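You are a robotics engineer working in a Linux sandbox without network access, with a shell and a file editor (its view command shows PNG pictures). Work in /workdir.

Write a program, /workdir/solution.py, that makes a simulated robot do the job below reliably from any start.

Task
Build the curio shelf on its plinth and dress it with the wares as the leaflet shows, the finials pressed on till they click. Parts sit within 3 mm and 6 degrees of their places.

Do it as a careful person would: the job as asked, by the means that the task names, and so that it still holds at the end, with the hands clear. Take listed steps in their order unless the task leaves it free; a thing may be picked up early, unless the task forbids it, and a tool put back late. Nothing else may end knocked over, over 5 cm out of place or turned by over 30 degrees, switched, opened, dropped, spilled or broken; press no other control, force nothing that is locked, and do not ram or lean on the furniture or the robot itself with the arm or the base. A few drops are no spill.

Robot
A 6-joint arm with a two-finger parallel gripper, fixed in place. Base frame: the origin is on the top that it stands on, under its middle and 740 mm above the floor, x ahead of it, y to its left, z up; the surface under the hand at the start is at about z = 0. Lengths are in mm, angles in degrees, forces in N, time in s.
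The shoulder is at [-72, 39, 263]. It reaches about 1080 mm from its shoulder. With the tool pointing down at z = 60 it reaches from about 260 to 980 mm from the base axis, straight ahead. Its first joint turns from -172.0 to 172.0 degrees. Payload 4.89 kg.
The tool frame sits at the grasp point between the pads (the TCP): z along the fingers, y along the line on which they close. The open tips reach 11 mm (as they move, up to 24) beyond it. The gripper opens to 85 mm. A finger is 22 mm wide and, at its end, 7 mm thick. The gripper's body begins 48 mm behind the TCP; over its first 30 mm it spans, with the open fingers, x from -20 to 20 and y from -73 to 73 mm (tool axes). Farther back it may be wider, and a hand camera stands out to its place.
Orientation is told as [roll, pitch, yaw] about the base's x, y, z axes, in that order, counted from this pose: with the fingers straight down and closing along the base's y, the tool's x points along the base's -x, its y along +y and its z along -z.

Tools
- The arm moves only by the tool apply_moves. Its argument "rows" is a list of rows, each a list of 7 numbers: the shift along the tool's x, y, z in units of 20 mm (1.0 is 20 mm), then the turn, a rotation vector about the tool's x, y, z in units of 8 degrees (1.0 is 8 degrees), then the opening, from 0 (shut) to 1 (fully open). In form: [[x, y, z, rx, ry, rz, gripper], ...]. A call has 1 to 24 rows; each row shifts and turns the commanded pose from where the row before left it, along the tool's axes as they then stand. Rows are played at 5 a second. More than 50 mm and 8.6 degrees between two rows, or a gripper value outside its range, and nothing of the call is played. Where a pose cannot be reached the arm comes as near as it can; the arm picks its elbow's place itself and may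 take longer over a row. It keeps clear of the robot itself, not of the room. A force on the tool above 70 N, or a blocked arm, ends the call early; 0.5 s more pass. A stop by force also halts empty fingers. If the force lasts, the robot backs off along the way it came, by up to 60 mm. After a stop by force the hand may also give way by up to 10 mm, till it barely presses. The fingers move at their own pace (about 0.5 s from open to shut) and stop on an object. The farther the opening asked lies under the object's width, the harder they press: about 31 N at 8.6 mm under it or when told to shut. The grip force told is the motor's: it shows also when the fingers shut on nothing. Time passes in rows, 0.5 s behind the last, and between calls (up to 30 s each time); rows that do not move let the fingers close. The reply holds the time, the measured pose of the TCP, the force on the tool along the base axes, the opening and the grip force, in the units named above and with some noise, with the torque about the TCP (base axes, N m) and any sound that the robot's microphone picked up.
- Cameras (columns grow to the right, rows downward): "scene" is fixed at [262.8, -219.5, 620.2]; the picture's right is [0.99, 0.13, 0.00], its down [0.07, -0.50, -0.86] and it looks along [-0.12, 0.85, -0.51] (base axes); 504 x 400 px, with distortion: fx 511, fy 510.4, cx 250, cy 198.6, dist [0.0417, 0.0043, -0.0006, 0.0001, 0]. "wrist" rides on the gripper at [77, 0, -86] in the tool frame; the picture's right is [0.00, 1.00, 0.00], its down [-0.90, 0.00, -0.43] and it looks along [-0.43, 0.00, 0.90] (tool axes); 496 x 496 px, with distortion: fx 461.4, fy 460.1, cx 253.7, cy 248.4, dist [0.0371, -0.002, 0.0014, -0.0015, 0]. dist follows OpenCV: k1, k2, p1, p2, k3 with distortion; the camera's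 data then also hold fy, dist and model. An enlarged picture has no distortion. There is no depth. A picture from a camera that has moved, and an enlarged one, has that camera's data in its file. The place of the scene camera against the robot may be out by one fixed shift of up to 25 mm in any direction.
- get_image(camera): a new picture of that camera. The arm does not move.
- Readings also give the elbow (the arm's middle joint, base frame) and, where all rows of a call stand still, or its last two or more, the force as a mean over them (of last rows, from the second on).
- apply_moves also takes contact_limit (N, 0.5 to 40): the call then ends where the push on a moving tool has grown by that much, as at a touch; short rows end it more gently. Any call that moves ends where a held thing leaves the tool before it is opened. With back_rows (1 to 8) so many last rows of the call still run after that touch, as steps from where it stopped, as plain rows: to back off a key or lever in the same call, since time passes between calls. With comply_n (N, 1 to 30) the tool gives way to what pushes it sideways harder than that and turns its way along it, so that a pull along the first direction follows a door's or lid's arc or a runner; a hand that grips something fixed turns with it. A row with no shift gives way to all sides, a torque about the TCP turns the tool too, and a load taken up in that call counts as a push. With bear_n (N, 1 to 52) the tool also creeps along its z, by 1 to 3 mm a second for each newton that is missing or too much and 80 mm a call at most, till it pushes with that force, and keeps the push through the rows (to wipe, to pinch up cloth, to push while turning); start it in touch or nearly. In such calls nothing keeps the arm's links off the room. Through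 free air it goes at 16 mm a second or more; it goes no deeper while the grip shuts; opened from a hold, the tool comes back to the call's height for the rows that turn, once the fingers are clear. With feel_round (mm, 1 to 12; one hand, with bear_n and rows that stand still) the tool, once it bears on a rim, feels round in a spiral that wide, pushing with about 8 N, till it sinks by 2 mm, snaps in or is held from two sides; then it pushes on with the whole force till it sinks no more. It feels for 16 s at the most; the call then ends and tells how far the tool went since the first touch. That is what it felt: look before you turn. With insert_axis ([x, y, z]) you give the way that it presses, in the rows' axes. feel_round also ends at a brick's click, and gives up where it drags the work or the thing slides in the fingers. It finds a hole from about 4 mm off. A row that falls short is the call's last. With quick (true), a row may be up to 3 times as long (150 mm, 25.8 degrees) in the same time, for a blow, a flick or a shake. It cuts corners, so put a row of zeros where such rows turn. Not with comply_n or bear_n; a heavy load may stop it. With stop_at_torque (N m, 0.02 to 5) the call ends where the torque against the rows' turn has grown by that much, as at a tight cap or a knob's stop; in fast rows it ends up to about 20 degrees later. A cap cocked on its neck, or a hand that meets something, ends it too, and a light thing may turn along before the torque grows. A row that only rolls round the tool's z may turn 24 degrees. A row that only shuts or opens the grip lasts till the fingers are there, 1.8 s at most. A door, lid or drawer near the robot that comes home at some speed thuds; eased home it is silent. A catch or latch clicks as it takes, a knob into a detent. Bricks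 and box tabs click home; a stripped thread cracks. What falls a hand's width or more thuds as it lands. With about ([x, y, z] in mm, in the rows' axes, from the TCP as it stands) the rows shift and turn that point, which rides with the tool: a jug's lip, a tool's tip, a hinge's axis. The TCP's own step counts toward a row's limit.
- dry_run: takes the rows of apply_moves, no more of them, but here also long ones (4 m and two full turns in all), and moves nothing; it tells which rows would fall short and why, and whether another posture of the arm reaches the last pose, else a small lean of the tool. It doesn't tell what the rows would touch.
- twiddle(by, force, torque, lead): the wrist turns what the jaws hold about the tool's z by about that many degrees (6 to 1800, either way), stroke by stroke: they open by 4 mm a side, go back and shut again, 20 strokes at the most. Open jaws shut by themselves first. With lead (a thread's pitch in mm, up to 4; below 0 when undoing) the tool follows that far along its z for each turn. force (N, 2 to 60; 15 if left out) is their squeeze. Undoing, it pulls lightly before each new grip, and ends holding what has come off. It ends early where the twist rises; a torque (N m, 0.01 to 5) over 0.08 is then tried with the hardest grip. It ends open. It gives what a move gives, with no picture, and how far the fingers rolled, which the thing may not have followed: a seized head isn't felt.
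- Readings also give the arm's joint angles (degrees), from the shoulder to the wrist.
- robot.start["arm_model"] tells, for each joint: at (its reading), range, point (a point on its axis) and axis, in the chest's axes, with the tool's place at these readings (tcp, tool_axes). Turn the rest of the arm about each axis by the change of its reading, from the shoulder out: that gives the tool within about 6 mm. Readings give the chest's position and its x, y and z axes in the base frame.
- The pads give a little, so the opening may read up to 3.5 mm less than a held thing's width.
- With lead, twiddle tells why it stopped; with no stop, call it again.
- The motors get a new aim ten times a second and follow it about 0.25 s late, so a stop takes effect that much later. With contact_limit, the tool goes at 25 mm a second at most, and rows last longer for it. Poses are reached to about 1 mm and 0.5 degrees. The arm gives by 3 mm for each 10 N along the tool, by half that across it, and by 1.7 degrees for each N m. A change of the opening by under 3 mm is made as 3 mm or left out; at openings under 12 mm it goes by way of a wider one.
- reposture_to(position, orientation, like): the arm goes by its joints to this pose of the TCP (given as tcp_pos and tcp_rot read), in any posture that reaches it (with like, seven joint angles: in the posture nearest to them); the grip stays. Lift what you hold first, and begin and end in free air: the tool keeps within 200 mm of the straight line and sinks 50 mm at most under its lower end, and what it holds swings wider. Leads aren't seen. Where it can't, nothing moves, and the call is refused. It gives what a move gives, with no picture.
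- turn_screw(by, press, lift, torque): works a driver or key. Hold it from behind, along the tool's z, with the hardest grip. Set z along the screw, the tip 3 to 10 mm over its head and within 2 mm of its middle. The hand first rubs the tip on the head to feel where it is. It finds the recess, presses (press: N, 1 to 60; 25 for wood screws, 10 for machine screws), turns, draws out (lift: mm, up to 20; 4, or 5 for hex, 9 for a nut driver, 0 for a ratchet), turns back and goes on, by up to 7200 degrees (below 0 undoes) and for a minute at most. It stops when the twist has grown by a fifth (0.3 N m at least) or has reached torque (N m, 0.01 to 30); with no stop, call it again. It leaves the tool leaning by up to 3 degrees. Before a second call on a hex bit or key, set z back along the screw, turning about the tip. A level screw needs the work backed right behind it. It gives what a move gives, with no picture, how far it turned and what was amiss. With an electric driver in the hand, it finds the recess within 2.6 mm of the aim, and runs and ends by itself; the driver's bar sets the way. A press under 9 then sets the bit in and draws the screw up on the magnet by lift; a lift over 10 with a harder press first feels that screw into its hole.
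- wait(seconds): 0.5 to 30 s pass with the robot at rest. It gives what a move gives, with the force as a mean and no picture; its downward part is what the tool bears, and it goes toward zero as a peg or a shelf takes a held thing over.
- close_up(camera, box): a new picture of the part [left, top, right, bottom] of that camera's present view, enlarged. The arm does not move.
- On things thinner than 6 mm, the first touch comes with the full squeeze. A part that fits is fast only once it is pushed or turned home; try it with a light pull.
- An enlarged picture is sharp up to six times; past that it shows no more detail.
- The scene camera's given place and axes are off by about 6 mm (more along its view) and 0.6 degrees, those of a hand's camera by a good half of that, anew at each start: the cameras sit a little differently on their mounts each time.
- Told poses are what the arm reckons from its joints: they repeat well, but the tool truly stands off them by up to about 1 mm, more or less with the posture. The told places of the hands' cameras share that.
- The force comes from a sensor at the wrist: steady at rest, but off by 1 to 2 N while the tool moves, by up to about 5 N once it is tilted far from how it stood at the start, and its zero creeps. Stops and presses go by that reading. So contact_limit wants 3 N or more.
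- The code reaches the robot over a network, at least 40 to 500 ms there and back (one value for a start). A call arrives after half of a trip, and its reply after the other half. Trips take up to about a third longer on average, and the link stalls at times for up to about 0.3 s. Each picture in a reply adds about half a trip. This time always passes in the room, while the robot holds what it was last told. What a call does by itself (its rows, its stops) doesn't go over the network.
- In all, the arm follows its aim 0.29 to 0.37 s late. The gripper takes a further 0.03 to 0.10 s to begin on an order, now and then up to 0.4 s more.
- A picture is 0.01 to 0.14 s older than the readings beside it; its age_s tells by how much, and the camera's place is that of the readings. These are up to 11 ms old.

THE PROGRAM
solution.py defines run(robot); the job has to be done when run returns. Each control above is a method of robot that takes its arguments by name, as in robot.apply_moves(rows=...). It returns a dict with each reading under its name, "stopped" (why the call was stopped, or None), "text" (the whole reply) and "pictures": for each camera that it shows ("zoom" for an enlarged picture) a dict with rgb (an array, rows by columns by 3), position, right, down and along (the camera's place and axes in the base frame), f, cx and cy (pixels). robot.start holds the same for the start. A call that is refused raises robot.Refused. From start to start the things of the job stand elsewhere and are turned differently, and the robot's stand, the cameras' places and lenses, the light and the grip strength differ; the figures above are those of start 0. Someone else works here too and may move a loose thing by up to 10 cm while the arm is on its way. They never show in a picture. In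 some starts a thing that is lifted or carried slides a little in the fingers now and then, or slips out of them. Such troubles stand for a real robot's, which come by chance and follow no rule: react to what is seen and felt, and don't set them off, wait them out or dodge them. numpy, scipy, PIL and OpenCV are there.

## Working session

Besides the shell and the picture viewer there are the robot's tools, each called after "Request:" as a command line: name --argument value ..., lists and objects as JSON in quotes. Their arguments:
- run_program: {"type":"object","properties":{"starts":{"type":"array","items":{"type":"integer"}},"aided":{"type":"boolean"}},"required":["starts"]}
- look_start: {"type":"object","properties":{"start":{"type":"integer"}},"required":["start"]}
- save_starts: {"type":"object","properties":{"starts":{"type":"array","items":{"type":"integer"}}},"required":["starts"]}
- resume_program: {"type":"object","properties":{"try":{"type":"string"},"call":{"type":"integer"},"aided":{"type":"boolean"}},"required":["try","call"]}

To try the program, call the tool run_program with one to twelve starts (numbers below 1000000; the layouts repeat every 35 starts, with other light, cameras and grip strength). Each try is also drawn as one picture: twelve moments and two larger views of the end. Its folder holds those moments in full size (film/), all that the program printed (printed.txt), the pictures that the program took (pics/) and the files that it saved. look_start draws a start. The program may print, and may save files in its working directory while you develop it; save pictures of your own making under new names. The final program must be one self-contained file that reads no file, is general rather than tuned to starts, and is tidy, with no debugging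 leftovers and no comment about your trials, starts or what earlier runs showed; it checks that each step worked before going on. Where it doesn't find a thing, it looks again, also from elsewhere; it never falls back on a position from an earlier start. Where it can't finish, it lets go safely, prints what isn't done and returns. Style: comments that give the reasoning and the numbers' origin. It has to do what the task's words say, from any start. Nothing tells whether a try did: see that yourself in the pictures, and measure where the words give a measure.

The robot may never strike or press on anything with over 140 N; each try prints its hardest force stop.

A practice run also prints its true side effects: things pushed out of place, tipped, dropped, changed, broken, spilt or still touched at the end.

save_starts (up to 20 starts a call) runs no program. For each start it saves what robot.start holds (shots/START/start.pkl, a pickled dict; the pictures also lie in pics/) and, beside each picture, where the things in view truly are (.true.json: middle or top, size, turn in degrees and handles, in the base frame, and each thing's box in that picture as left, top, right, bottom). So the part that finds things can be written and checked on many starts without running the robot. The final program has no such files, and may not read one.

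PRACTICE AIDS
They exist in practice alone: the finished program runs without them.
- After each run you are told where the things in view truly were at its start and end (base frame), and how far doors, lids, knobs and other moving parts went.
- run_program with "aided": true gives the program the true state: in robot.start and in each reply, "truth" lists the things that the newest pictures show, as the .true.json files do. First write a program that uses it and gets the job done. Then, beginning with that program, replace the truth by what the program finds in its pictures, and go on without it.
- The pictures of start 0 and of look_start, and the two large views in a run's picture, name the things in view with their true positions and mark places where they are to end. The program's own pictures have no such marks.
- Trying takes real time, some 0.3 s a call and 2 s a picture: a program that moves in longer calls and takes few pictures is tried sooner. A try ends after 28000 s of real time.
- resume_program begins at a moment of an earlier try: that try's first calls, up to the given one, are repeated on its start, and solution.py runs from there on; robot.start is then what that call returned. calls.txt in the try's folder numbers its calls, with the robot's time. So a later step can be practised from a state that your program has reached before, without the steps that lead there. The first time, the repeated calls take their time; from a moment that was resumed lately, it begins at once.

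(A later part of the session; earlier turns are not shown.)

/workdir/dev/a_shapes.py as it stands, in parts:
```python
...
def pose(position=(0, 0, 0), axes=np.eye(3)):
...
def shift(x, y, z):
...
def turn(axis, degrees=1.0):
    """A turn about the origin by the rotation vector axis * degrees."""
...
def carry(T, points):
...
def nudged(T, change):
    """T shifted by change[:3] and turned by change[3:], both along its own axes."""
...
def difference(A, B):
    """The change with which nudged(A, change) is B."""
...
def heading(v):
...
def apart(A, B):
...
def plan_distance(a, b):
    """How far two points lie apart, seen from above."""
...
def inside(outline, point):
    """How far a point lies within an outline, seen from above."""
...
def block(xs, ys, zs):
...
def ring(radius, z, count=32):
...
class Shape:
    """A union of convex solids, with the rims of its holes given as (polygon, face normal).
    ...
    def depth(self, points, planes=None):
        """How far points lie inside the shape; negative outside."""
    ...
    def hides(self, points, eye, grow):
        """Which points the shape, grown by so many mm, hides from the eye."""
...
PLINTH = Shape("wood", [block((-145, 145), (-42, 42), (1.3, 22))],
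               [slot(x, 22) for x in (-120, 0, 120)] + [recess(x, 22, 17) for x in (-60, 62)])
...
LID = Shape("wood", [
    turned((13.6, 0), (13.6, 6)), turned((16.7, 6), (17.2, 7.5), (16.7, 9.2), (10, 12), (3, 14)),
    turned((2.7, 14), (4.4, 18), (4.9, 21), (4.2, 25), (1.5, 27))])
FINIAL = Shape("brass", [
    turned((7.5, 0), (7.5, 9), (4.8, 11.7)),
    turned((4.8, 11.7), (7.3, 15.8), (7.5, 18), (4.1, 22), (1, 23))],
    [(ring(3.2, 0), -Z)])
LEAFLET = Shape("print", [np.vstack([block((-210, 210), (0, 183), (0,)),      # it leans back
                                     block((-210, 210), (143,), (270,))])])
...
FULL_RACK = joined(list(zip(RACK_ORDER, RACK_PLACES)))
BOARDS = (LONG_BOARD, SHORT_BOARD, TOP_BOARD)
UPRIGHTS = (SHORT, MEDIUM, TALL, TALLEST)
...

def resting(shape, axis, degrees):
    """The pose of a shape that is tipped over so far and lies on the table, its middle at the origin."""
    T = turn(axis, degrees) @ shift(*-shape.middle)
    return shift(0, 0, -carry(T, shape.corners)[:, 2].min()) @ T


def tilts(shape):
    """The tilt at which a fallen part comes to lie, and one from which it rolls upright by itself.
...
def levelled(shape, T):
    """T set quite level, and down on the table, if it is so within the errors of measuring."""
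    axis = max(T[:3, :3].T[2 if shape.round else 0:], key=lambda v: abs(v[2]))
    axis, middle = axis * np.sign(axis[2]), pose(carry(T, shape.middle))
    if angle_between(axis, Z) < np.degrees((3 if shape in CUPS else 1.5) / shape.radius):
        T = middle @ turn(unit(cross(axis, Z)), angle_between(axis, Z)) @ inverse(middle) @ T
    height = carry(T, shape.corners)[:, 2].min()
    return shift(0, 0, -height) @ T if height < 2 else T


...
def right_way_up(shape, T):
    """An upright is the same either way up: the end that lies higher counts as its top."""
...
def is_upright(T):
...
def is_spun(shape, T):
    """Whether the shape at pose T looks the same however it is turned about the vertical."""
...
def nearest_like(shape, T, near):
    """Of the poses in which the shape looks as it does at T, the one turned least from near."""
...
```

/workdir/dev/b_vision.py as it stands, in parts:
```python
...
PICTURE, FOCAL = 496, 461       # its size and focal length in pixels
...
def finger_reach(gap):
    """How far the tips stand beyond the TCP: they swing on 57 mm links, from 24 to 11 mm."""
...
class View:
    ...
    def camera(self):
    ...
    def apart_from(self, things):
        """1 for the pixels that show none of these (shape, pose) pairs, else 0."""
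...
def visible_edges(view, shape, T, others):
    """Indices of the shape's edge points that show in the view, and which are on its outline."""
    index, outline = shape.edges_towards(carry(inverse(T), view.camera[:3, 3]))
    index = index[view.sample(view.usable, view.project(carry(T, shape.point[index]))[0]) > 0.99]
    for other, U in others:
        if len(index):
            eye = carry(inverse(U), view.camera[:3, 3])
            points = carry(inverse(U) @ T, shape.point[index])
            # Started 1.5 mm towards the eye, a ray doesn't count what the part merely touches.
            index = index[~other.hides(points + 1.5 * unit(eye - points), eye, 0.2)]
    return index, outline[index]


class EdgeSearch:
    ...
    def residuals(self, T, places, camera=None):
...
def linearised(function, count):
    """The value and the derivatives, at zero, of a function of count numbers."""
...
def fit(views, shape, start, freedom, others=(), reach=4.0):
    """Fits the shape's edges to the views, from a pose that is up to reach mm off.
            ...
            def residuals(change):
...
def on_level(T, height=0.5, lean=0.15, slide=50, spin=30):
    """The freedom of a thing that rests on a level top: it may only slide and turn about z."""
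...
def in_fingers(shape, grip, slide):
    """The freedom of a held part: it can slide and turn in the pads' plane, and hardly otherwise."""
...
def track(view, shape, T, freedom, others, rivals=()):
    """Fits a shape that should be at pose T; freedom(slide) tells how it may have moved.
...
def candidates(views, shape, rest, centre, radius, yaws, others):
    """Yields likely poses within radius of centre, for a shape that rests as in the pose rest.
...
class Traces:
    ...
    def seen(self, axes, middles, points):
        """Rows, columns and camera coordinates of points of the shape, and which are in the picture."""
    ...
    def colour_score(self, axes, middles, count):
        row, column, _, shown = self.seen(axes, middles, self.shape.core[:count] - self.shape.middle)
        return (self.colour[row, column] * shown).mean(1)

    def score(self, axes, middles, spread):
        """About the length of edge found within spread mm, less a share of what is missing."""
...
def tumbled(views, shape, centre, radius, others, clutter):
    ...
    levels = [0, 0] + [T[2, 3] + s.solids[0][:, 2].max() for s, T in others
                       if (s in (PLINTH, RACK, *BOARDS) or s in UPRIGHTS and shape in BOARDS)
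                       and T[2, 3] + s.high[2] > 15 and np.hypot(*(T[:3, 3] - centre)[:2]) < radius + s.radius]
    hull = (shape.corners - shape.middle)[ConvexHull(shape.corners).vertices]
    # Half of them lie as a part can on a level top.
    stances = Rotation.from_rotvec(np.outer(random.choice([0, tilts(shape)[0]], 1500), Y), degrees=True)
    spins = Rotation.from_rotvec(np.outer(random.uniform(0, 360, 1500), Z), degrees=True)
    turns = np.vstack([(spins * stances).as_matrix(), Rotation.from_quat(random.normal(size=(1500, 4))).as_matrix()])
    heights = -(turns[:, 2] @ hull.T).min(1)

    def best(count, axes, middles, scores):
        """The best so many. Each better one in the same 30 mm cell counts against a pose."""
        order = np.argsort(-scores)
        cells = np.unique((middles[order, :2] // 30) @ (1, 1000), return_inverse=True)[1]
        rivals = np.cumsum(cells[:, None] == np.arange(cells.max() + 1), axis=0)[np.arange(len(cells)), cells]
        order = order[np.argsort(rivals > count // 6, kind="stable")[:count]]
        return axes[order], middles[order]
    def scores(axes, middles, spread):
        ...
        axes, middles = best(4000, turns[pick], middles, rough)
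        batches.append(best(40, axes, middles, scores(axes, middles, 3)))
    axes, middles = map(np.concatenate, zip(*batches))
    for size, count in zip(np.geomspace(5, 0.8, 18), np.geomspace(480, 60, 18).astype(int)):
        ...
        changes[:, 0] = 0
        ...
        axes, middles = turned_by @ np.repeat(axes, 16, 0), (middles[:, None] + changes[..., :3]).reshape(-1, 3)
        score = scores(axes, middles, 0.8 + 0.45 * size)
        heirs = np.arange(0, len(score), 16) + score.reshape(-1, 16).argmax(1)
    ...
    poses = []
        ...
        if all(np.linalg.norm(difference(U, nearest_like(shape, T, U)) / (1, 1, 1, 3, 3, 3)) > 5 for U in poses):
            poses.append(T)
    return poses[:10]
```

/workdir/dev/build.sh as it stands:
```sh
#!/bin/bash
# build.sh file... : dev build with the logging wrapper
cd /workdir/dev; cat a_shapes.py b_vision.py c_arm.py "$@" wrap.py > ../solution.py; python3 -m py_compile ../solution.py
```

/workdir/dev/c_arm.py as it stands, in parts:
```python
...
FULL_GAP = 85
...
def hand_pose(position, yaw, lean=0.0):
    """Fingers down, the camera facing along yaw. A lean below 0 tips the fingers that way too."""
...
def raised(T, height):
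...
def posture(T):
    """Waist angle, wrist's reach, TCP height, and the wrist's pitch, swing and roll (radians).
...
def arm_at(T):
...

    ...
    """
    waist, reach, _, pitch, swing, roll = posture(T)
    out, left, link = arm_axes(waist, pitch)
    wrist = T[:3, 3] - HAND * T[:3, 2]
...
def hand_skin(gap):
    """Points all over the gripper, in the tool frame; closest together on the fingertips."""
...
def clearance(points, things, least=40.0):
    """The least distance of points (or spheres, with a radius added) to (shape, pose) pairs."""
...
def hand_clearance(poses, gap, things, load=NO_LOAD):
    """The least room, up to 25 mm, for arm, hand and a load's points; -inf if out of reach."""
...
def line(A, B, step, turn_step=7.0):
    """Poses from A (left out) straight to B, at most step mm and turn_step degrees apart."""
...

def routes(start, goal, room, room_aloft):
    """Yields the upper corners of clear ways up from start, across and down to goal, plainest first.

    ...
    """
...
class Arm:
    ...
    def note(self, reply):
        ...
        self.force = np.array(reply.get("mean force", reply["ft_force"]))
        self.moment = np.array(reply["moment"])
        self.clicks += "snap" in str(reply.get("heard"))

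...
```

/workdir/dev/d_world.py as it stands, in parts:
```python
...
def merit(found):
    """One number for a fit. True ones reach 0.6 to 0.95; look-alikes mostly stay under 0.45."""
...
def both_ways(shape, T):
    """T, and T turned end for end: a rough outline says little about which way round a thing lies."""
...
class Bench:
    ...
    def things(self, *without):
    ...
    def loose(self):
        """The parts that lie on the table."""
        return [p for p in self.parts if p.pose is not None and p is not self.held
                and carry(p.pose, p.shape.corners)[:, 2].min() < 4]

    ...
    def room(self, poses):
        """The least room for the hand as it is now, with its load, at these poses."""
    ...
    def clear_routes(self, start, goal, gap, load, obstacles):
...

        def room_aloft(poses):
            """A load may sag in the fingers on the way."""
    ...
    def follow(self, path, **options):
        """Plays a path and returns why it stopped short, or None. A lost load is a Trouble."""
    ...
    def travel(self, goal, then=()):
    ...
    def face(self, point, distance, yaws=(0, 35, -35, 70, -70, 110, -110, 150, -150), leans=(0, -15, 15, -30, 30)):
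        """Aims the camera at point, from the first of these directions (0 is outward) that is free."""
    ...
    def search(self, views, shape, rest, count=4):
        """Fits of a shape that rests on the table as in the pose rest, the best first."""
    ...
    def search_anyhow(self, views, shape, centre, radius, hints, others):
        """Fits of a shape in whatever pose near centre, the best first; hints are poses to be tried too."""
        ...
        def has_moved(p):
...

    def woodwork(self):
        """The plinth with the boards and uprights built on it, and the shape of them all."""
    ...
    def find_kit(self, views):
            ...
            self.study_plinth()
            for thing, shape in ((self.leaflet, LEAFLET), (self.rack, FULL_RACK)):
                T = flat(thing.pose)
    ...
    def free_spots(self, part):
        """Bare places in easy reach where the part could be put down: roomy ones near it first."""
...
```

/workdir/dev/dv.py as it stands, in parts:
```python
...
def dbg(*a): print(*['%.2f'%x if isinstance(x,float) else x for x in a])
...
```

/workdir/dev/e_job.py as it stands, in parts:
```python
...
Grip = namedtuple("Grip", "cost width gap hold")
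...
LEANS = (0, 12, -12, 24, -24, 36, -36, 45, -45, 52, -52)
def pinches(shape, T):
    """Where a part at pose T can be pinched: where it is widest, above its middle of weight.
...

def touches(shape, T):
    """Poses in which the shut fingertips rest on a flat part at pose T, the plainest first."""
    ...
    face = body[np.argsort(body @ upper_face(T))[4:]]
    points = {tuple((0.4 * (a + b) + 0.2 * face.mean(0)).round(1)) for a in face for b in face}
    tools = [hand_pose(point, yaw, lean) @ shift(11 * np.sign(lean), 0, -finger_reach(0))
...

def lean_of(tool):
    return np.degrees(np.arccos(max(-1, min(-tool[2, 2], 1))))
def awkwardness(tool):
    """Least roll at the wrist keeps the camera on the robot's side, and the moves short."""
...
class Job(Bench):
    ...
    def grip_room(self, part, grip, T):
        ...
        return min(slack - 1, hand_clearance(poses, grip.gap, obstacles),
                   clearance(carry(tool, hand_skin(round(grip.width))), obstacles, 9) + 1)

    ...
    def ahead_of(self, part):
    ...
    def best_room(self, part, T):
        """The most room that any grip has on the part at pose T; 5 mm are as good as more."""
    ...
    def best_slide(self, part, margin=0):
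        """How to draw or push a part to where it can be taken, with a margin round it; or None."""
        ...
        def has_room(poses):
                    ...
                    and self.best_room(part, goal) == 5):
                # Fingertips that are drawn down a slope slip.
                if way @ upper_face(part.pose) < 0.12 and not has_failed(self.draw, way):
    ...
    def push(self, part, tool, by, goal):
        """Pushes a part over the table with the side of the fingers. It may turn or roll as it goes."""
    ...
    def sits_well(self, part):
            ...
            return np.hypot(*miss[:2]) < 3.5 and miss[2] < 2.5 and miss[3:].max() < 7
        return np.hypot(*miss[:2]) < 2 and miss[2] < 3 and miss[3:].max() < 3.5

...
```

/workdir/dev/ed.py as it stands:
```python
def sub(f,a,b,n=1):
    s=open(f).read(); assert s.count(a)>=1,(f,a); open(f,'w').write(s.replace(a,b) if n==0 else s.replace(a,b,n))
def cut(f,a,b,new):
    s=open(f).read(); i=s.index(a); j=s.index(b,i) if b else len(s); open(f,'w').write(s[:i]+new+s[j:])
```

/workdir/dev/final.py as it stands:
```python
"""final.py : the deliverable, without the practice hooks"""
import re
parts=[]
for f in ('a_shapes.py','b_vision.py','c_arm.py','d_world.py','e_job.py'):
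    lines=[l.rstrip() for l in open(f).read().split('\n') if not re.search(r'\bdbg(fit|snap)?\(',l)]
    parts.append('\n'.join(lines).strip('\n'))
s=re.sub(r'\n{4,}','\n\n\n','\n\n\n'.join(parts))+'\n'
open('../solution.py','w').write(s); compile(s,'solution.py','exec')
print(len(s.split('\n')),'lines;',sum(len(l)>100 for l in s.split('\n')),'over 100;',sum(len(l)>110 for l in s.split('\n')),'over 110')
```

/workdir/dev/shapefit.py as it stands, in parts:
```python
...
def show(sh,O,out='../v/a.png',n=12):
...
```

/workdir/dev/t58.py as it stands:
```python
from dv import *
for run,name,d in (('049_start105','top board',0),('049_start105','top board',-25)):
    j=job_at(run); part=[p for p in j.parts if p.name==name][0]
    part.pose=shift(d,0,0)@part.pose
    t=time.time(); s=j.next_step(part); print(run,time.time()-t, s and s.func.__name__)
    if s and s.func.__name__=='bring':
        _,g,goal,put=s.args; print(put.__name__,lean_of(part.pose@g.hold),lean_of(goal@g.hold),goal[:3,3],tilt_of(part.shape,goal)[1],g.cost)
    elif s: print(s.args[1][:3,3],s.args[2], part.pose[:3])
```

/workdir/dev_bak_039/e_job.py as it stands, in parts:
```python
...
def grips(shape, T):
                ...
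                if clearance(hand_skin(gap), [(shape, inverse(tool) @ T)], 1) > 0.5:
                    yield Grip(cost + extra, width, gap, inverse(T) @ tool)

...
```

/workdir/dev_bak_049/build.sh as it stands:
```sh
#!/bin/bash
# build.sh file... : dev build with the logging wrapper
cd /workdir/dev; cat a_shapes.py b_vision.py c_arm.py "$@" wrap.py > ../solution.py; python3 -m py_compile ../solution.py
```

```bash
cd /workdir/dev; for f in a_shapes.py b_vision.py c_arm.py d_world.py e_job.py; do awk 'length>100 && !/dbg(fit|snap)?\(/ {print FILENAME":"FNR": "$0}' $f; done
```

```text
a_shapes.py:33:     return np.array([u[1] * v[2] - u[2] * v[1], u[2] * v[0] - u[0] * v[2], u[0] * v[1] - u[1] * v[0]])
a_shapes.py:315:     """The pose of a shape that is tipped over so far and lies on the table, its middle at the origin."""
b_vision.py:264:     rates = [linearised(lambda change: s.residuals(nudged(start, change), 0), 6)[1] for s in searches]
b_vision.py:279:         columns = np.clip((grid @ (rate[every] @ ways).T - s.offsets[0]).round(), 0, len(s.offsets) - 1)
b_vision.py:297:             seen *= ~other.hides(carry(inverse(U), points), carry(inverse(U), view.camera[:3, 3]), 0)
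b_vision.py:342:     """The freedom of a held part: it can slide and turn in the pads' plane, and hardly otherwise."""
b_vision.py:382:             return np.concatenate(edges + [mount, on_level(start, 0.3, 0.05) @ difference(start, U)])
b_vision.py:436:     """For 400 directions all round a shape: 32 edge points that show, their steps, the edges' length."""
b_vision.py:459:         new = view.apart_from([o for o in others if o[0].colour in (shape.colour, "print")] + clutter)
b_vision.py:471:         plain = view.apart_from([o for o in others if o[0].colour not in ("wood", "pine")] + clutter)
b_vision.py:481:         """Rows, columns and camera coordinates of points of the shape, and which are in the picture."""
b_vision.py:483:         local = points @ (to_camera[:3, :3] @ axes).swapaxes(1, 2) + carry(to_camera, middles)[:, None]
b_vision.py:484:         pixels = local[..., :2] / np.maximum(local[..., 2:], 1) * self.view.K[0, 0] + self.view.K[:2, 2]
b_vision.py:485:         column, row = np.moveaxis(np.clip(pixels + 0.5, 0, np.subtract(self.view.size, 1)), 2, 0).astype(int)
b_vision.py:486:         return row, column, local, self.view.usable[row, column] * (np.abs(pixels[..., 0] - column) < 1) * (
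b_vision.py:490:         row, column, _, shown = self.seen(axes, middles, self.shape.core[:count] - self.shape.middle)
b_vision.py:508:     """Likely poses within radius of centre for a shape that has fallen, and may lie anyhow on anything.
b_vision.py:516:                        and T[2, 3] + s.high[2] > 15 and np.hypot(*(T[:3, 3] - centre)[:2]) < radius + s.radius]
b_vision.py:519:     stances = Rotation.from_rotvec(np.outer(random.choice([0, tilts(shape)[0]], 1500), Y), degrees=True)
b_vision.py:521:     turns = np.vstack([(spins * stances).as_matrix(), Rotation.from_quat(random.normal(size=(1500, 4))).as_matrix()])
b_vision.py:528:         rivals = np.cumsum(cells[:, None] == np.arange(cells.max() + 1), axis=0)[np.arange(len(cells)), cells]
b_vision.py:534:         return sum(t.score(axes, middles, spread) for t in traces) * (footprints.depth(middles) < 0) - 20 * sunk
b_vision.py:548:         changes = random.normal(0, size, (len(axes), 16, 6)) * random.uniform(0, 1.5, (len(axes), 16, 1))
b_vision.py:550:         turned_by = Rotation.from_rotvec(changes[..., 3:].reshape(-1, 3) * 1.3 / shape.radius).as_matrix()
b_vision.py:551:         axes, middles = turned_by @ np.repeat(axes, 16, 0), (middles[:, None] + changes[..., :3]).reshape(-1, 3)
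b_vision.py:556:     for T in (right_way_up(shape, pose(m, R) @ shift(*-shape.middle)) for R, m in zip(axes, middles)):
b_vision.py:557:         if all(np.linalg.norm(difference(U, nearest_like(shape, T, U)) / (1, 1, 1, 3, 3, 3)) > 5 for U in poses):
c_arm.py:33:     Blending these gives moves that swing round the robot and never wind the last joint past its end.
c_arm.py:166:     """Yields the upper corners of clear ways up from start, across and down to goal, plainest first.
c_arm.py:260:             half = max((high - low).max() / 2 + 15 * FOCAL / max(local[:, 2].mean(), 20), PICTURE / 8)
d_world.py:62:     return [T for i, T in enumerate(poses) if all(np.linalg.norm(middles[i] - m) > 12 for m in middles[:i])]
d_world.py:66:     """T, and T turned end for end: a rough outline says little about which way round a thing lies."""
d_world.py:87:         self.solids = [np.array([(*xy, z) for xy in outline[:, 0] * self.CELL + self.CORNER for z in (0, height)])
d_world.py:111:         """Maps of unknown things. A cell is free from the height at which table shows through it."""
d_world.py:132:     furniture = Shape("dark", [block((150, 600), (450 * way, 1500 * way), (0, 1500)) for way in (1, -1)])
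d_world.py:196:         tallest = max((p.shape.high[2] for p in self.loose() if p.shape not in UPRIGHTS), default=10)
d_world.py:203:         return routes(start, goal, lambda poses: hand_clearance(poses, gap, obstacles, load), room_aloft)
d_world.py:249:     def face(self, point, distance, yaws=(0, 35, -35, 70, -70, 110, -110, 150, -150), leans=(0, -15, 15, -30, 30)):
d_world.py:250:         """Aims the camera at point, from the first of these directions (0 is outward) that is free."""
d_world.py:290:         yaws = [0] if is_spun(shape, rest) else np.arange(0, 360, np.clip(500 / shape.radius, 3, 30))
d_world.py:324:         """Whether a part can be at pose T: not inside anything, and steady on the table or borne by something."""
d_world.py:333:         return steady and abs(skin[:, 2].min()) < 4 or clearance(skin, self.things() + self.clutter) < 4
d_world.py:336:         """Fits of a shape in whatever pose near centre, the best first; hints are poses to be tried too."""
d_world.py:341:         # A round ware shows few edges when it stands on its foot or its rim, and so scores low there.
d_world.py:356:         """The pose of a part that lies anyhow round a spot, from distant views and then close ones; or None."""
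d_world.py:368:                 fits += self.search_anyhow(close, shape, middle, 20, both_ways(shape, T) + hints, others)[:1]
d_world.py:379:             moved = np.linalg.norm(carry(found.pose, p.shape.middle) - carry(p.pose, p.shape.middle))
d_world.py:382:             return found.seen > 100 and (merit(found) < (0.55 if p.shape.colour == "wood" else 0.4) or moved > 5.5)
d_world.py:383:         return [p for p in parts if not (p.done and p.shape is FINIAL) and has_moved(p)]     # finials are fast
d_world.py:404:         likely = itertools.islice(candidates(views, shape, np.eye(4), T[:3, 3], 130, yaws, others), 4)
d_world.py:405:         found = max((fit(views, shape, U, on_level(U, 0.3, 0.1), others, 12) for U in (T, *likely)), key=merit)
d_world.py:416:         near = [p for p in self.parts if self.shaken and p.pose is not None and plan_distance(p.pose[:3, 3], spot) < 250]
d_world.py:437:         fits = [found for tilt in (0, tilts(shape)[0]) for found in self.search(views, shape, resting(shape, Y, tilt), 8)
d_world.py:445:         for thing, shape in ((self.plinth, PLINTH), (self.leaflet, LEAFLET), (self.rack, FULL_RACK)):
e_job.py:29:         return [(0.3 * abs(a), (0, 0, 24), carry(turn(Z, a), Y), 63, 17) for a in (0, 18, -18, 35, -35)]
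e_job.py:55:     floor = max(0, carry(T, shape.corners)[:, 2].min()) + (13.5 if shape is LID and is_upright(T) else 1.5)
e_job.py:56:     # A flat part that leans has no table right under it, so shallower grips are needed to lay it down.
e_job.py:60:     for (cost, point, across, width, inset), depth, off in itertools.product(pinches(shape, T), depths, asides):
e_job.py:72:                     yield Grip(cost + extra + 20 * (1 - depth) + 3 * abs(off), width, round(gap), inverse(T) @ tool)
e_job.py:87:     return sorted(tools, key=lambda U: awkwardness(U) + 0.2 * np.linalg.norm(U[:3, 3] - face.mean(0)))
e_job.py:94:     # Low down a push tips nothing over; higher up the fingers can stand over the plinth or the rack.
e_job.py:96:     tools = [hand_pose((*behind[:2], z), heading(way) + yaw, lean) @ shift(11 * np.sign(lean), 0, -finger_reach(0))
e_job.py:101:             if clearance(np.vstack([carry(raised(U, h), hand_skin(0)) for h in (0, 12, 24)]), [(shape, T)], 6) > 4:
e_job.py:146:         """The least room for the hand at a grip on the part at pose T, and on its ways in and out."""
e_job.py:148:         if min(carry(tool, hand_skin(round(gap)))[:, 2].min() for gap in (grip.gap, grip.width)) < 0.5:
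e_job.py:215:                  if clearance(carry(T, part.shape.skin), obstacles) > 10] for spot in self.free_spots(part)]
e_job.py:224:             axes = ring(1, 0, 9) if is_spun(shape, start) else [axis, -axis] if tilt > 170 else [axis]
e_job.py:285:             return any(kind == k and apart(T, part.pose) < 15 and way @ w > 0.8 for k, T, w in self.shoved)
e_job.py:287:                   if has_room([T, raised(T, 30)]) and clearance(carry(T, hand_skin(0)), [(shape, part.pose)]) > -1]
e_job.py:294:             if (inside(self.outline, goal[:3, 3]) > 40 and (not margin or clearance(skin + by, obstacles) >= margin)
e_job.py:322:             # The outstretched arm lies low, so the shelf may come to stand between it and a far part.
e_job.py:332:         # Where a grip has room and still leads nowhere, the part is brought right out into the open.
e_job.py:333:         if (room < 5 or not self.ahead_of(part)) and (slide := self.best_slide(part, 40 * (room == 5))):
e_job.py:343:         """Updates the pose of a part at rest from a picture; False if it isn't where it should be."""
e_job.py:359:         """Updates how the held part sits in the fingers: it may have sagged, or swung between the pads."""
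e_job.py:364:         found = track(view, part.shape, T, lambda slide: in_fingers(part.shape, self.grip, 0.8 * slide),
e_job.py:376:         found = track(view, shape, T, lambda slide: on_level(T, 0.5, 0.05, slide, 0.4 * slide), self.things(*wood))
e_job.py:403:         """Makes sure that the part, and all that could have been put beside it, lie where they did."""
e_job.py:451:         """Brings the shut fingers to pose tool, as it stands to the part, ready to go on by a shift."""
e_job.py:452:         touch, height = inverse(part.pose) @ tool, max(30, carry(part.pose, part.shape.corners)[:, 2].max() - tool[2, 3])
e_job.py:463:         """Pushes a part over the table with the side of the fingers. It may turn or roll as it goes."""
e_job.py:472:         """Draws a flat part over the table with the fingertips: rubber holds wood better than wood does."""
e_job.py:555:                  @ shift(0, side * (offset - FULL_GAP / 2), -finger_reach(FULL_GAP)) for side in (1, -1)]
e_job.py:561:         # Each step adds some 2.5 N; the click takes about 14 on the finial, and both tips share the push.
e_job.py:569:         self.follow(line(arm.aim, raised(tool, 3), 1.5) + line(raised(tool, 3), raised(tool, 30), 9))
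e_job.py:585:             self.travel(max((hover @ shift(0, y, 0) for y in (-60, 60)), key=lambda T: self.room([T])))
e_job.py:598:         found = track(view, shape, seat, lambda slide: on_level(seat, slide, slide, 2 * slide, spin * slide),
e_job.py:610:         if part.shape in BOARDS + UPRIGHTS:     # slots leave no choice of place, but a tenon may catch
e_job.py:612:         if part.shape is LID:       # so does the teapot's mouth; caught on its rim the lid leans by 11 degrees
e_job.py:635:             self.follow(line(arm.aim, raised(tool, 6), 4) + line(raised(tool, 6), raised(tool, -2), 1.5),
e_job.py:661:         """Draws the hand out of whatever it was doing: a load straight up, bare fingers along their line."""
```

```bash
cd /workdir/dev; export OMP_NUM_THREADS=1; cp ../solution.py /tmp/before.py; cat > p15.py <<'E'
from ed import *
A,B,C,D,J='a_shapes.py','b_vision.py','c_arm.py','d_world.py','e_job.py'
sub(A,'''    return np.array([u[1] * v[2] - u[2] * v[1], u[2] * v[0] - u[0] * v[2], u[0] * v[1] - u[1] * v[0]])''',
'''    return np.array([u[1] * v[2] - u[2] * v[1], u[2] * v[0] - u[0] * v[2],
                     u[0] * v[1] - u[1] * v[0]])''')
sub(A,'''def resting(shape, axis, degrees):
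    """The pose of a shape that is tipped over so far and lies on the table, its middle at the origin."""
    T = turn(axis, degrees) @ shift(*-shape.middle)
    return shift(0, 0, -carry(T, shape.corners)[:, 2].min()) @ T
''','''def lowest(shape, T):
    return carry(T, shape.corners)[:, 2].min()


def resting(shape, axis, degrees):
    """The pose of a shape that lies on the table over the origin, tipped over so far."""
    T = turn(axis, degrees) @ shift(*-shape.middle)
    return shift(0, 0, -lowest(shape, T)) @ T
''')
sub(A,'''    height = carry(T, shape.corners)[:, 2].min()
''','''    height = lowest(shape, T)
''')
sub(B,'''    rates = [linearised(lambda change: s.residuals(nudged(start, change), 0), 6)[1] for s in searches]''',
'''    rates = [linearised(lambda change: s.residuals(nudged(start, change), 0), 6)[1]
             for s in searches]''')
sub(B,'''        columns = np.clip((grid @ (rate[every] @ ways).T - s.offsets[0]).round(), 0, len(s.offsets) - 1)
        score += evidence[np.arange(len(evidence)), columns.astype(int)].sum(1)''',
'''        columns = (grid @ (rate[every] @ ways).T - s.offsets[0]).round().astype(int)
        score += evidence[np.arange(len(evidence)), columns.clip(0, len(s.offsets) - 1)].sum(1)''')
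sub(B,'''            seen *= ~other.hides(carry(inverse(U), points), carry(inverse(U), view.camera[:3, 3]), 0)''',
'''            eye = carry(inverse(U), view.camera[:3, 3])
            seen *= ~other.hides(carry(inverse(U), points), eye, 0)''')
sub(B,'it can slide and turn in the pads\' plane, and hardly otherwise.','it slides and turns in the pads\' plane, and hardly otherwise.')
sub(B,'''            return np.concatenate(edges + [mount, on_level(start, 0.3, 0.05) @ difference(start, U)])''',
'''            level = on_level(start, 0.3, 0.05) @ difference(start, U)
            return np.concatenate(edges + [mount, level])''')
sub(B,'"""For 400 directions all round a shape: 32 edge points that show, their steps, the edges\' length."""','"""400 directions round a shape; for each, 32 visible edge points, steps and edge length."""')
sub(B,'''        new = view.apart_from([o for o in others if o[0].colour in (shape.colour, "print")] + clutter)''',
'''        alike = [o for o in others if o[0].colour in (shape.colour, "print")]
        new = view.apart_from(alike + clutter)''')
sub(B,'''        plain = view.apart_from([o for o in others if o[0].colour not in ("wood", "pine")] + clutter)''',
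'''        marked = [o for o in others if o[0].colour not in ("wood", "pine")]
        plain = view.apart_from(marked + clutter)''')
cut(B,'''        """Rows, columns and camera coordinates''','''        return (self.colour[row''','''        """Rows, columns and camera coordinates of points of the shape, and which of them show."""
        view, to_camera = self.view, inverse(self.view.camera)
        local = points @ (to_camera[:3, :3] @ axes).swapaxes(1, 2)
        local += carry(to_camera, middles)[:, None]
        pixels = local[..., :2] / np.maximum(local[..., 2:], 1) * view.K[0, 0] + view.K[:2, 2]
        nearest = np.clip(pixels + 0.5, 0, np.subtract(view.size, 1)).astype(int)
        column, row = np.moveaxis(nearest, 2, 0)
        within = (np.abs(pixels[..., 0] - column) < 1) & (np.abs(pixels[..., 1] - row) < 1)
        return row, column, local, view.usable[row, column] * within

    def colour_score(self, axes, middles, count):
        points = self.shape.core[:count] - self.shape.middle
        row, column, _, shown = self.seen(axes, middles, points)
''')
sub(B,'Likely poses within radius of centre for a shape that has fallen, and may lie anyhow on anything.','Likely poses within radius of centre for a fallen shape, which may lie anyhow on anything.')
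sub(B,'''                       and T[2, 3] + s.high[2] > 15 and np.hypot(*(T[:3, 3] - centre)[:2]) < radius + s.radius]''',
'''                       and T[2, 3] + s.high[2] > 15
                       and plan_distance(T[:3, 3], centre) < radius + s.radius]''')
cut(B,'''    stances = Rotation''','''    heights = -(turns''','''    tipped, spun = random.choice([0, tilts(shape)[0]], 1500), random.uniform(0, 360, 1500)
    stances = Rotation.from_euler("yz", np.column_stack([tipped, spun]), degrees=True)
    anyhow = Rotation.from_quat(random.normal(size=(1500, 4)))
    turns = np.vstack([stances.as_matrix(), anyhow.as_matrix()])
''')
sub(B,'''        rivals = np.cumsum(cells[:, None] == np.arange(cells.max() + 1), axis=0)[np.arange(len(cells)), cells]''',
'''        tallies = np.cumsum(cells[:, None] == np.arange(cells.max() + 1), axis=0)
        rivals = tallies[np.arange(len(cells)), cells]''')
sub(B,'''        return sum(t.score(axes, middles, spread) for t in traces) * (footprints.depth(middles) < 0) - 20 * sunk''',
'''        free = footprints.depth(middles) < 0
        return sum(t.score(axes, middles, spread) for t in traces) * free - 20 * sunk''')
cut(B,'''        changes = random.normal(0, size''','''        score = scores(axes, middles, 0.8''','''        changes = random.normal(0, size, (len(axes), 16, 6))
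        changes *= random.uniform(0, 1.5, (len(axes), 16, 1))
        changes[:, 0] = 0
        turned_by = Rotation.from_rotvec(changes[..., 3:].reshape(-1, 3) * 1.3 / shape.radius)
        axes = turned_by.as_matrix() @ np.repeat(axes, 16, 0)
        middles = (middles[:, None] + changes[..., :3]).reshape(-1, 3)
''')
cut(B,'''    for T in (right_way_up(shape, pose(m, R)''','''            poses.append(T)''','''    for R, middle in zip(axes, middles):
        T = right_way_up(shape, pose(middle, R) @ shift(*-shape.middle))
        changes = (difference(U, nearest_like(shape, T, U)) for U in poses)
        if all(np.linalg.norm(change / (1, 1, 1, 3, 3, 3)) > 5 for change in changes):
''')
sub(C,'Blending these gives moves that swing round the robot and never wind the last joint past its end.','Blending these gives moves that swing round the robot and never overwind the last joint.')
sub(C,'Yields the upper corners of clear ways up from start, across and down to goal, plainest first.','Yields the upper corners of clear ways up from start, across and down, plainest first.')
sub(C,'''            half = max((high - low).max() / 2 + 15 * FOCAL / max(local[:, 2].mean(), 20), PICTURE / 8)''',
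'''            margin = 15 * FOCAL / max(local[:, 2].mean(), 20)
            half = max((high - low).max() / 2 + margin, PICTURE / 8)''')
sub(D,'''    return [T for i, T in enumerate(poses) if all(np.linalg.norm(middles[i] - m) > 12 for m in middles[:i])]''',
'''    return [T for i, T in enumerate(poses)
            if all(np.linalg.norm(middles[i] - m) > 12 for m in middles[:i])]''')
sub(D,'a rough outline says little about which way round a thing lies.','a rough outline hardly tells which way round a thing lies.')
sub(D,'''        self.solids = [np.array([(*xy, z) for xy in outline[:, 0] * self.CELL + self.CORNER for z in (0, height)])
                       for outline in outlines]''','''        self.solids = [np.array([(*xy, z) for xy in outline[:, 0] * self.CELL + self.CORNER
                                 for z in (0, height)]) for outline in outlines]''')
sub(D,'A cell is free from the height at which table shows through it.','A cell is free from the height at which table shows in it.')
sub(D,'''    furniture = Shape("dark", [block((150, 600), (450 * way, 1500 * way), (0, 1500)) for way in (1, -1)])''',
'''    furniture = Shape("dark", [block((150, 600), (450 * way, 1500 * way), (0, 1500))
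                               for way in (1, -1)])''')
sub(D,'''                and carry(p.pose, p.shape.corners)[:, 2].min() < 4]''','''                and lowest(p.shape, p.pose) < 4]''')
sub(D,'''        tallest = max((p.shape.high[2] for p in self.loose() if p.shape not in UPRIGHTS), default=10)''',
'''        tallest = max([10] + [p.shape.high[2] for p in self.loose() if p.shape not in UPRIGHTS])''')
sub(D,'''        def room_aloft(poses):''','''        def room(poses):
            return hand_clearance(poses, gap, obstacles, load)

        def room_aloft(poses):''')
sub(D,'''routes(start, goal, lambda poses: hand_clearance(poses, gap, obstacles, load), room_aloft)''','''routes(start, goal, room, room_aloft)''')
sub(D,'''    def face(self, point, distance, yaws=(0, 35, -35, 70, -70, 110, -110, 150, -150), leans=(0, -15, 15, -30, 30)):
        """Aims the camera at point, from the first of these directions (0 is outward) that is free."""''',
'''    def face(self, point, distance, yaws=(0, 35, -35, 70, -70, 110, -110, 150, -150),
             leans=(0, -15, 15, -30, 30)):
        """Aims the camera at point, from the first free one of these directions (0 is outward)."""''')
sub(D,'''        yaws = [0] if is_spun(shape, rest) else np.arange(0, 360, np.clip(500 / shape.radius, 3, 30))''',
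'''        yaws = np.arange(0, 360, 360 if is_spun(shape, rest) else np.clip(500 / shape.radius, 3, 30))''')
sub(D,'''        yaws = np.arange(0, 360, 360 if is_spun(shape, rest) else np.clip(500 / shape.radius, 3, 30))''',
'''        step = 360 if is_spun(shape, rest) else np.clip(500 / shape.radius, 3, 30)  # 9 mm at its ends
        yaws = np.arange(0, 360, step)''')
sub(D,'''        step = 360 if is_spun(shape, rest) else np.clip(500 / shape.radius, 3, 30)  # 9 mm at its ends
''','''        # From one yaw to the next the shape's ends move by about 9 mm.
        step = 360 if is_spun(shape, rest) else np.clip(500 / shape.radius, 3, 30)
''')
sub(D,'Whether a part can be at pose T: not inside anything, and steady on the table or borne by something.','Whether a part can be at pose T: in nothing, and steady on the table or on something.')
sub(D,'''        return steady and abs(skin[:, 2].min()) < 4 or clearance(skin, self.things() + self.clutter) < 4''',
'''        return (steady and abs(skin[:, 2].min()) < 4
                or clearance(skin, self.things() + self.clutter) < 4)''')
sub(D,'Fits of a shape in whatever pose near centre, the best first; hints are poses to be tried too.','Fits of a shape in any pose near centre, the best first; hints are poses to try too.')
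sub(D,'# A round ware shows few edges when it stands on its foot or its rim, and so scores low there.','# A round ware shows few edges when it stands on its foot or rim, and so scores low there.')
sub(D,'The pose of a part that lies anyhow round a spot, from distant views and then close ones; or None.','The pose of a part that lies anyhow near a spot, from far views, then close; or None.')
sub(D,'''                fits += self.search_anyhow(close, shape, middle, 20, both_ways(shape, T) + hints, others)[:1]''',
'''                likely = both_ways(shape, T) + hints
                fits += self.search_anyhow(close, shape, middle, 20, likely, others)[:1]''')
cut(D,'''            moved = np.linalg.norm(carry(found.pose, p''','''    def woodwork''','''            moved = np.linalg.norm(carry(found.pose - p.pose, p.shape.middle))
            dbg('  check',p.name,moved,*found[1:])
            # From this far, woodwork that hasn't moved scores 0.7 and more, and wares 0.6.
            least = 0.55 if p.shape.colour == "wood" else 0.4
            return found.seen > 100 and (merit(found) < least or moved > 5.5)
        # A finial that has clicked is fast.
        return [p for p in parts if not (p.done and p.shape is FINIAL) and has_moved(p)]

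''')
sub(D,'''        likely = itertools.islice(candidates(views, shape, np.eye(4), T[:3, 3], 130, yaws, others), 4)
        found = max((fit(views, shape, U, on_level(U, 0.3, 0.1), others, 12) for U in (T, *likely)), key=merit)''',
'''        likely = candidates(views, shape, np.eye(4), T[:3, 3], 130, yaws, others)
        found = max((fit(views, shape, U, on_level(U, 0.3, 0.1), others, 12)
                     for U in (T, *itertools.islice(likely, 4))), key=merit)''')
sub(D,'''        near = [p for p in self.parts if self.shaken and p.pose is not None and plan_distance(p.pose[:3, 3], spot) < 250]''',
'''        near = [p for p in self.parts
                if self.shaken and p.pose is not None and plan_distance(p.pose[:3, 3], spot) < 250]''')
sub(D,'''        fits = [found for tilt in (0, tilts(shape)[0]) for found in self.search(views, shape, resting(shape, Y, tilt), 8)
''','''        fits = [found for tilt in (0, tilts(shape)[0])
                for found in self.search(views, shape, resting(shape, Y, tilt), 8)
''')
sub(D,'''        for thing, shape in ((self.plinth, PLINTH), (self.leaflet, LEAFLET), (self.rack, FULL_RACK)):''',
'''        fixtures = (self.plinth, PLINTH), (self.leaflet, LEAFLET), (self.rack, FULL_RACK)
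        for thing, shape in fixtures:''')
sub(D,'''            for thing, shape in ((self.leaflet, LEAFLET), (self.rack, FULL_RACK)):''','''            for thing, shape in fixtures[1:]:''')
sub(J,'''        return [(0.3 * abs(a), (0, 0, 24), carry(turn(Z, a), Y), 63, 17) for a in (0, 18, -18, 35, -35)]''',
'''        return [(0.3 * abs(a), (0, 0, 24), carry(turn(Z, a), Y), 63, 17)
                for a in (0, 18, -18, 35, -35)]''')
sub(J,'''    floor = max(0, carry(T, shape.corners)[:, 2].min()) + (13.5 if shape is LID and is_upright(T) else 1.5)
    # A flat part that leans has no table right under it, so shallower grips are needed to lay it down.''',
'''    floor = max(0, lowest(shape, T)) + (13.5 if shape is LID and is_upright(T) else 1.5)
    # A flat part that leans has no table right under it; to lay it down takes a shallower grip.''')
sub(J,'''    for (cost, point, across, width, inset), depth, off in itertools.product(pinches(shape, T), depths, asides):
''','''    for pinch, depth, off in itertools.product(pinches(shape, T), depths, asides):
        cost, point, across, width, inset = pinch
        cost += 20 * (1 - depth) + 3 * abs(off)
''')
sub(J,'Grip(cost + extra + 20 * (1 - depth) + 3 * abs(off), width','Grip(cost + extra, width')
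cut(J,'''    points = {tuple((0.4''','''def lean_of''','''    middle = face.mean(0)
    points = {tuple((0.4 * (a + b) + 0.2 * middle).round(1)) for a in face for b in face}
    tools = [fingertips_at(point, yaw, lean)
             for point in points for yaw in range(0, 360, 30) for lean in LEANS[:9]]
    return sorted(tools, key=lambda U: awkwardness(U) + 0.2 * np.linalg.norm(U[:3, 3] - middle))


def pushes(shape, T, way):
    """Yields poses of the shut fingers behind a part at pose T, each with its gap to the part."""
    skin, middle = carry(T, shape.skin), carry(T, shape.middle)
    behind = middle - way * (((middle - skin) @ way).max() + 8)
    # Low down a push tips nothing over; higher up the fingers can stand over plinth or rack.
    heights = [z for z in (3, 0.45 * skin[:, 2].max(), 26) if 3 <= z < skin[:, 2].max() - 3]
    tools = [fingertips_at((*behind[:2], z), heading(way) + yaw, lean)
             for z in heights for yaw in range(0, 360, 45) for lean in LEANS[:9]]
    for tool in sorted(tools, key=lambda U: awkwardness(U) + U[2, 3]):
        for back in range(0, 40, 4):
            U = shift(*-back * way) @ tool
            coming_down = np.vstack([carry(raised(U, h), hand_skin(0)) for h in (0, 12, 24)])
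            if clearance(coming_down, [(shape, T)], 6) > 4:
                yield U, back + 8
                break


''')
sub(J,'''def touches(shape, T):''','''def fingertips_at(point, yaw, lean):
    """The hand's pose that has the lowest edge of the shut fingers, 22 mm wide, at a point."""
    return hand_pose(point, yaw, lean) @ shift(11 * np.sign(lean), 0, -finger_reach(0))


def touches(shape, T):''')
sub(J,'The least room for the hand at a grip on the part at pose T, and on its ways in and out.','The least room for the hand at a grip on the part at pose T, and going in and out.')
sub(J,'''        if min(carry(tool, hand_skin(round(gap)))[:, 2].min() for gap in (grip.gap, grip.width)) < 0.5:''',
'''        shut = carry(tool, hand_skin(round(grip.width)))
        if min(shut[:, 2].min(), carry(tool, hand_skin(grip.gap))[:, 2].min()) < 0.5:''')
sub(J,'clearance(carry(tool, hand_skin(round(grip.width))), obstacles, 9) + 1)','clearance(shut, obstacles, 9) + 1)')
sub(J,'''                 if clearance(carry(T, part.shape.skin), obstacles) > 10] for spot in self.free_spots(part)]''',
'''                 if clearance(carry(T, part.shape.skin), obstacles) > 10]
                for spot in self.free_spots(part)]''')
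sub(J,'''            axes = ring(1, 0, 9) if is_spun(shape, start) else [axis, -axis] if tilt > 170 else [axis]''',
'''            axes = ring(1, 0, 9) if is_spun(shape, start) else [axis, -axis][:1 + (tilt > 170)]''')
sub(J,'''            axes = ring(1, 0, 9) if is_spun(shape, start) else [axis, -axis][:1 + (tilt > 170)]''',
'''            axes = (ring(1, 0, 9) if is_spun(shape, start)
                    else [axis, -axis] if tilt > 170 else [axis])''')
cut(J,'''            return any(kind == k and''','''                # Fingertips that''','''            return any(kind == k and apart(T, part.pose) < 15 and way @ w > 0.8
                       for k, T, w in self.shoved)

        on_top = [T for T in (touches(shape, part.pose) if shape in BOARDS + UPRIGHTS else ())
                  if has_room([T, raised(T, 30)])
                  and clearance(carry(T, hand_skin(0)), [(shape, part.pose)]) > -1]
        skin = carry(part.pose, shape.skin)
        least = min(clearance(skin, obstacles), 6) - 1
        ways = carry(turn(Z, heading(part.pose[:3, 0])), ring(1, 0, 16))
        for length, way in itertools.product((25, 45, 70, 100, 140, 190), ways):
            by = length * way
            goal = shift(*by) @ part.pose
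            if (inside(self.outline, goal[:3, 3]) > 40
                    and (not margin or clearance(skin + by, obstacles) >= margin)
                    and all(clearance(skin + s, obstacles) > least for s in np.linspace(0, by, 20))
                    and self.best_room(part, goal) == 5):
''')
sub(J,'# The outstretched arm lies low, so the shelf may come to stand between it and a far part.','# The outstretched arm lies low, so the shelf may come to cut it off from a far part.')
sub(J,'''        # Where a grip has room and still leads nowhere, the part is brought right out into the open.
        if (room < 5 or not self.ahead_of(part)) and (slide := self.best_slide(part, 40 * (room == 5))):
            return slide
''','''        if room < 5 or not self.ahead_of(part):
            # Where a grip has room and still leads nowhere, the part has to get out into the open.
            if slide := self.best_slide(part, 0 if room < 5 else 40):
                return slide
''')
sub(J,"False if it isn't where it should be.","False if it isn't there.")
sub(J,'Updates how the held part sits in the fingers: it may have sagged, or swung between the pads.','Updates how the held part sits in the fingers: it may have sagged or swung.')
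sub(J,'''        found = track(view, part.shape, T, lambda slide: in_fingers(part.shape, self.grip, 0.8 * slide),
                      self.things(part), rivals)''','''        found = track(view, part.shape, T,
                      lambda slide: in_fingers(part.shape, self.grip, 0.8 * slide),
                      self.things(part), rivals)''')
sub(J,'''lambda slide: on_level(T, 0.5, 0.05, slide, 0.4 * slide), self.things(*wood))''','''lambda slide: on_level(T, 0.5, 0.05, slide, 0.4 * slide),
                      self.things(*wood))''')
sub(J,'Makes sure that the part, and all that could have been put beside it, lie where they did.','Makes sure that the part, and all that could have been put beside it, haven\'t moved.')
sub(J,'''        """Brings the shut fingers to pose tool, as it stands to the part, ready to go on by a shift."""
        touch, height = inverse(part.pose) @ tool, max(30, carry(part.pose, part.shape.corners)[:, 2].max() - tool[2, 3])''',
'''        """Brings the shut fingers to pose tool at the part, ready to go on by a shift."""
        touch = inverse(part.pose) @ tool
        height = max(30, carry(part.pose, part.shape.corners)[:, 2].max() - tool[2, 3])''')
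sub(J,'Pushes a part over the table with the side of the fingers. It may turn or roll as it goes.','Pushes a part along with the side of the fingers. It may turn or roll as it goes.')
sub(J,'Draws a flat part over the table with the fingertips: rubber holds wood better than wood does.','Draws a flat part along with the fingertips: rubber holds wood better than wood does.')
sub(J,'''                 @ shift(0, side * (offset - FULL_GAP / 2), -finger_reach(FULL_GAP)) for side in (1, -1)]''',
'''                 @ shift(0, side * (offset - FULL_GAP / 2), -finger_reach(FULL_GAP))
                 for side in (1, -1)]''')
sub(J,'# Each step adds some 2.5 N; the click takes about 14 on the finial, and both tips share the push.','# Each step adds some 2.5 N, which both tips share; the click takes about 14 on the finial.')
sub(J,'''        self.follow(line(arm.aim, raised(tool, 3), 1.5) + line(raised(tool, 3), raised(tool, 30), 9))''',
'''        eased = raised(tool, 3)
        self.follow(line(arm.aim, eased, 1.5) + line(eased, raised(tool, 30), 9))''')
sub(J,'''            self.travel(max((hover @ shift(0, y, 0) for y in (-60, 60)), key=lambda T: self.room([T])))''',
'''            sides = [hover @ shift(0, y, 0) for y in (-60, 60)]
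            self.travel(max(sides, key=lambda T: self.room([T])))''')
sub(J,'''        found = track(view, shape, seat, lambda slide: on_level(seat, slide, slide, 2 * slide, spin * slide),
''','''        found = track(view, shape, seat,
                      lambda slide: on_level(seat, slide, slide, 2 * slide, spin * slide),
''')
sub(J,'''        if part.shape in BOARDS + UPRIGHTS:     # slots leave no choice of place, but a tenon may catch
''','''        if part.shape in BOARDS + UPRIGHTS:
            # Slots leave no choice of place, but a tenon may catch.
''')
sub(J,'''        if part.shape is LID:       # so does the teapot's mouth; caught on its rim the lid leans by 11 degrees
''','''        if part.shape is LID:
            # Nor does the teapot's mouth; caught on its rim the lid leans by 11 degrees.
''')
sub(J,'''        return np.hypot(*miss[:2]) < 2 and miss[2] < 3 and miss[3:].max() < 3.5''','''        # The task allows 3 mm and 6 degrees; the rest is left for the errors of measuring.
        return np.hypot(*miss[:2]) < 2 and miss[2] < 3 and miss[3:].max() < 3.5''')
sub(J,'''            self.follow(line(arm.aim, raised(tool, 6), 4) + line(raised(tool, 6), raised(tool, -2), 1.5),
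                        contact_limit=4)''','''            near = raised(tool, 6)
            self.follow(line(arm.aim, near, 4) + line(near, raised(tool, -2), 1.5), contact_limit=4)''')
sub(J,'Draws the hand out of whatever it was doing: a load straight up, bare fingers along their line.','Draws the hand back: with a load straight up, with bare fingers along their line.')
E
python3 p15.py && python3 final.py; awk 'length>100 {print FNR": "$0}' ../solution.py; python3 t58.py; Q=1 python3 t48.py 049_start102:357 2>&1 | tail -3
```

```text
2539 lines; 0 over 100; 0 over 110
049_start105 3.973080635070801 bring
put_aside 25.238255174104737 0.11272843409587723 [330.93 384.05  18.  ] 180.0 0.0
049_start105 5.240206956863403 bring
put_aside 25.238255174104737 0.11272843409587723 [330.93 384.05  18.  ] 180.0 96.3
049_start102:357 red cup [ 106.51 -377.01   12.38] [] 5.3s [ 106. -377.   14.] [ 0.  -0.1 -1. ] 0.94 |
```

```bash
cd /workdir/dev; cat > unused.py <<'E'
import ast,re,collections,builtins
s=open('../solution.py').read(); t=ast.parse(s)
uses=collections.Counter()
for n in ast.walk(t):
    if isinstance(n,ast.Name) and isinstance(n.ctx,ast.Load): uses[n.id]+=1
    if isinstance(n,ast.Attribute) and isinstance(n.ctx,ast.Load): uses[n.attr]+=1
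defs=set()
for n in ast.walk(t):
    if isinstance(n,(ast.FunctionDef,ast.ClassDef)): defs.add(n.name)
    if isinstance(n,ast.Name) and isinstance(n.ctx,ast.Store): defs.add(n.id)
    if isinstance(n,ast.Attribute) and isinstance(n.ctx,ast.Store): defs.add(n.attr)
    if isinstance(n,ast.alias): defs.add(n.asname or n.name)
    if isinstance(n,ast.arg): defs.add(n.arg)
print('unused',sorted(d for d in defs if not uses[d] and not d.startswith('__')))
print('undefined',sorted({n.id for n in ast.walk(t) if isinstance(n,ast.Name) and isinstance(n.ctx,ast.Load)}-defs-set(dir(builtins))))
for f in ast.walk(t):
    if isinstance(f,ast.FunctionDef):
        st={n.id for n in ast.walk(f) if isinstance(n,ast.Name) and isinstance(n.ctx,ast.Store)}|{a.arg for a in f.args.args}
        ld={n.id for n in ast.walk(f) if isinstance(n,ast.Name) and isinstance(n.ctx,ast.Load)}
        if st-ld-{'_','self'}: print(f.name,st-ld-{'_','self'})
E
python3 unused.py; ./build.sh d_world.py e_job.py
```

```text
unused ['_', 'moment']
undefined ['reason', 'refusal', 'trouble']
arm_at {'reach'}
```

```bash
cd /workdir/dev; python3 - <<'E'
from ed import *
sub('c_arm.py','''        self.moment = np.array(reply["moment"])
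''','')
sub('c_arm.py','waist, reach, _, pitch, swing, roll = posture(T)','waist, _, _, pitch, swing, roll = posture(T)')
E
grep -n "moment" *.py | grep "^[a-e]_\|wrap\|xdrop"; ./build.sh d_world.py e_job.py
```

```text
(no output)
```

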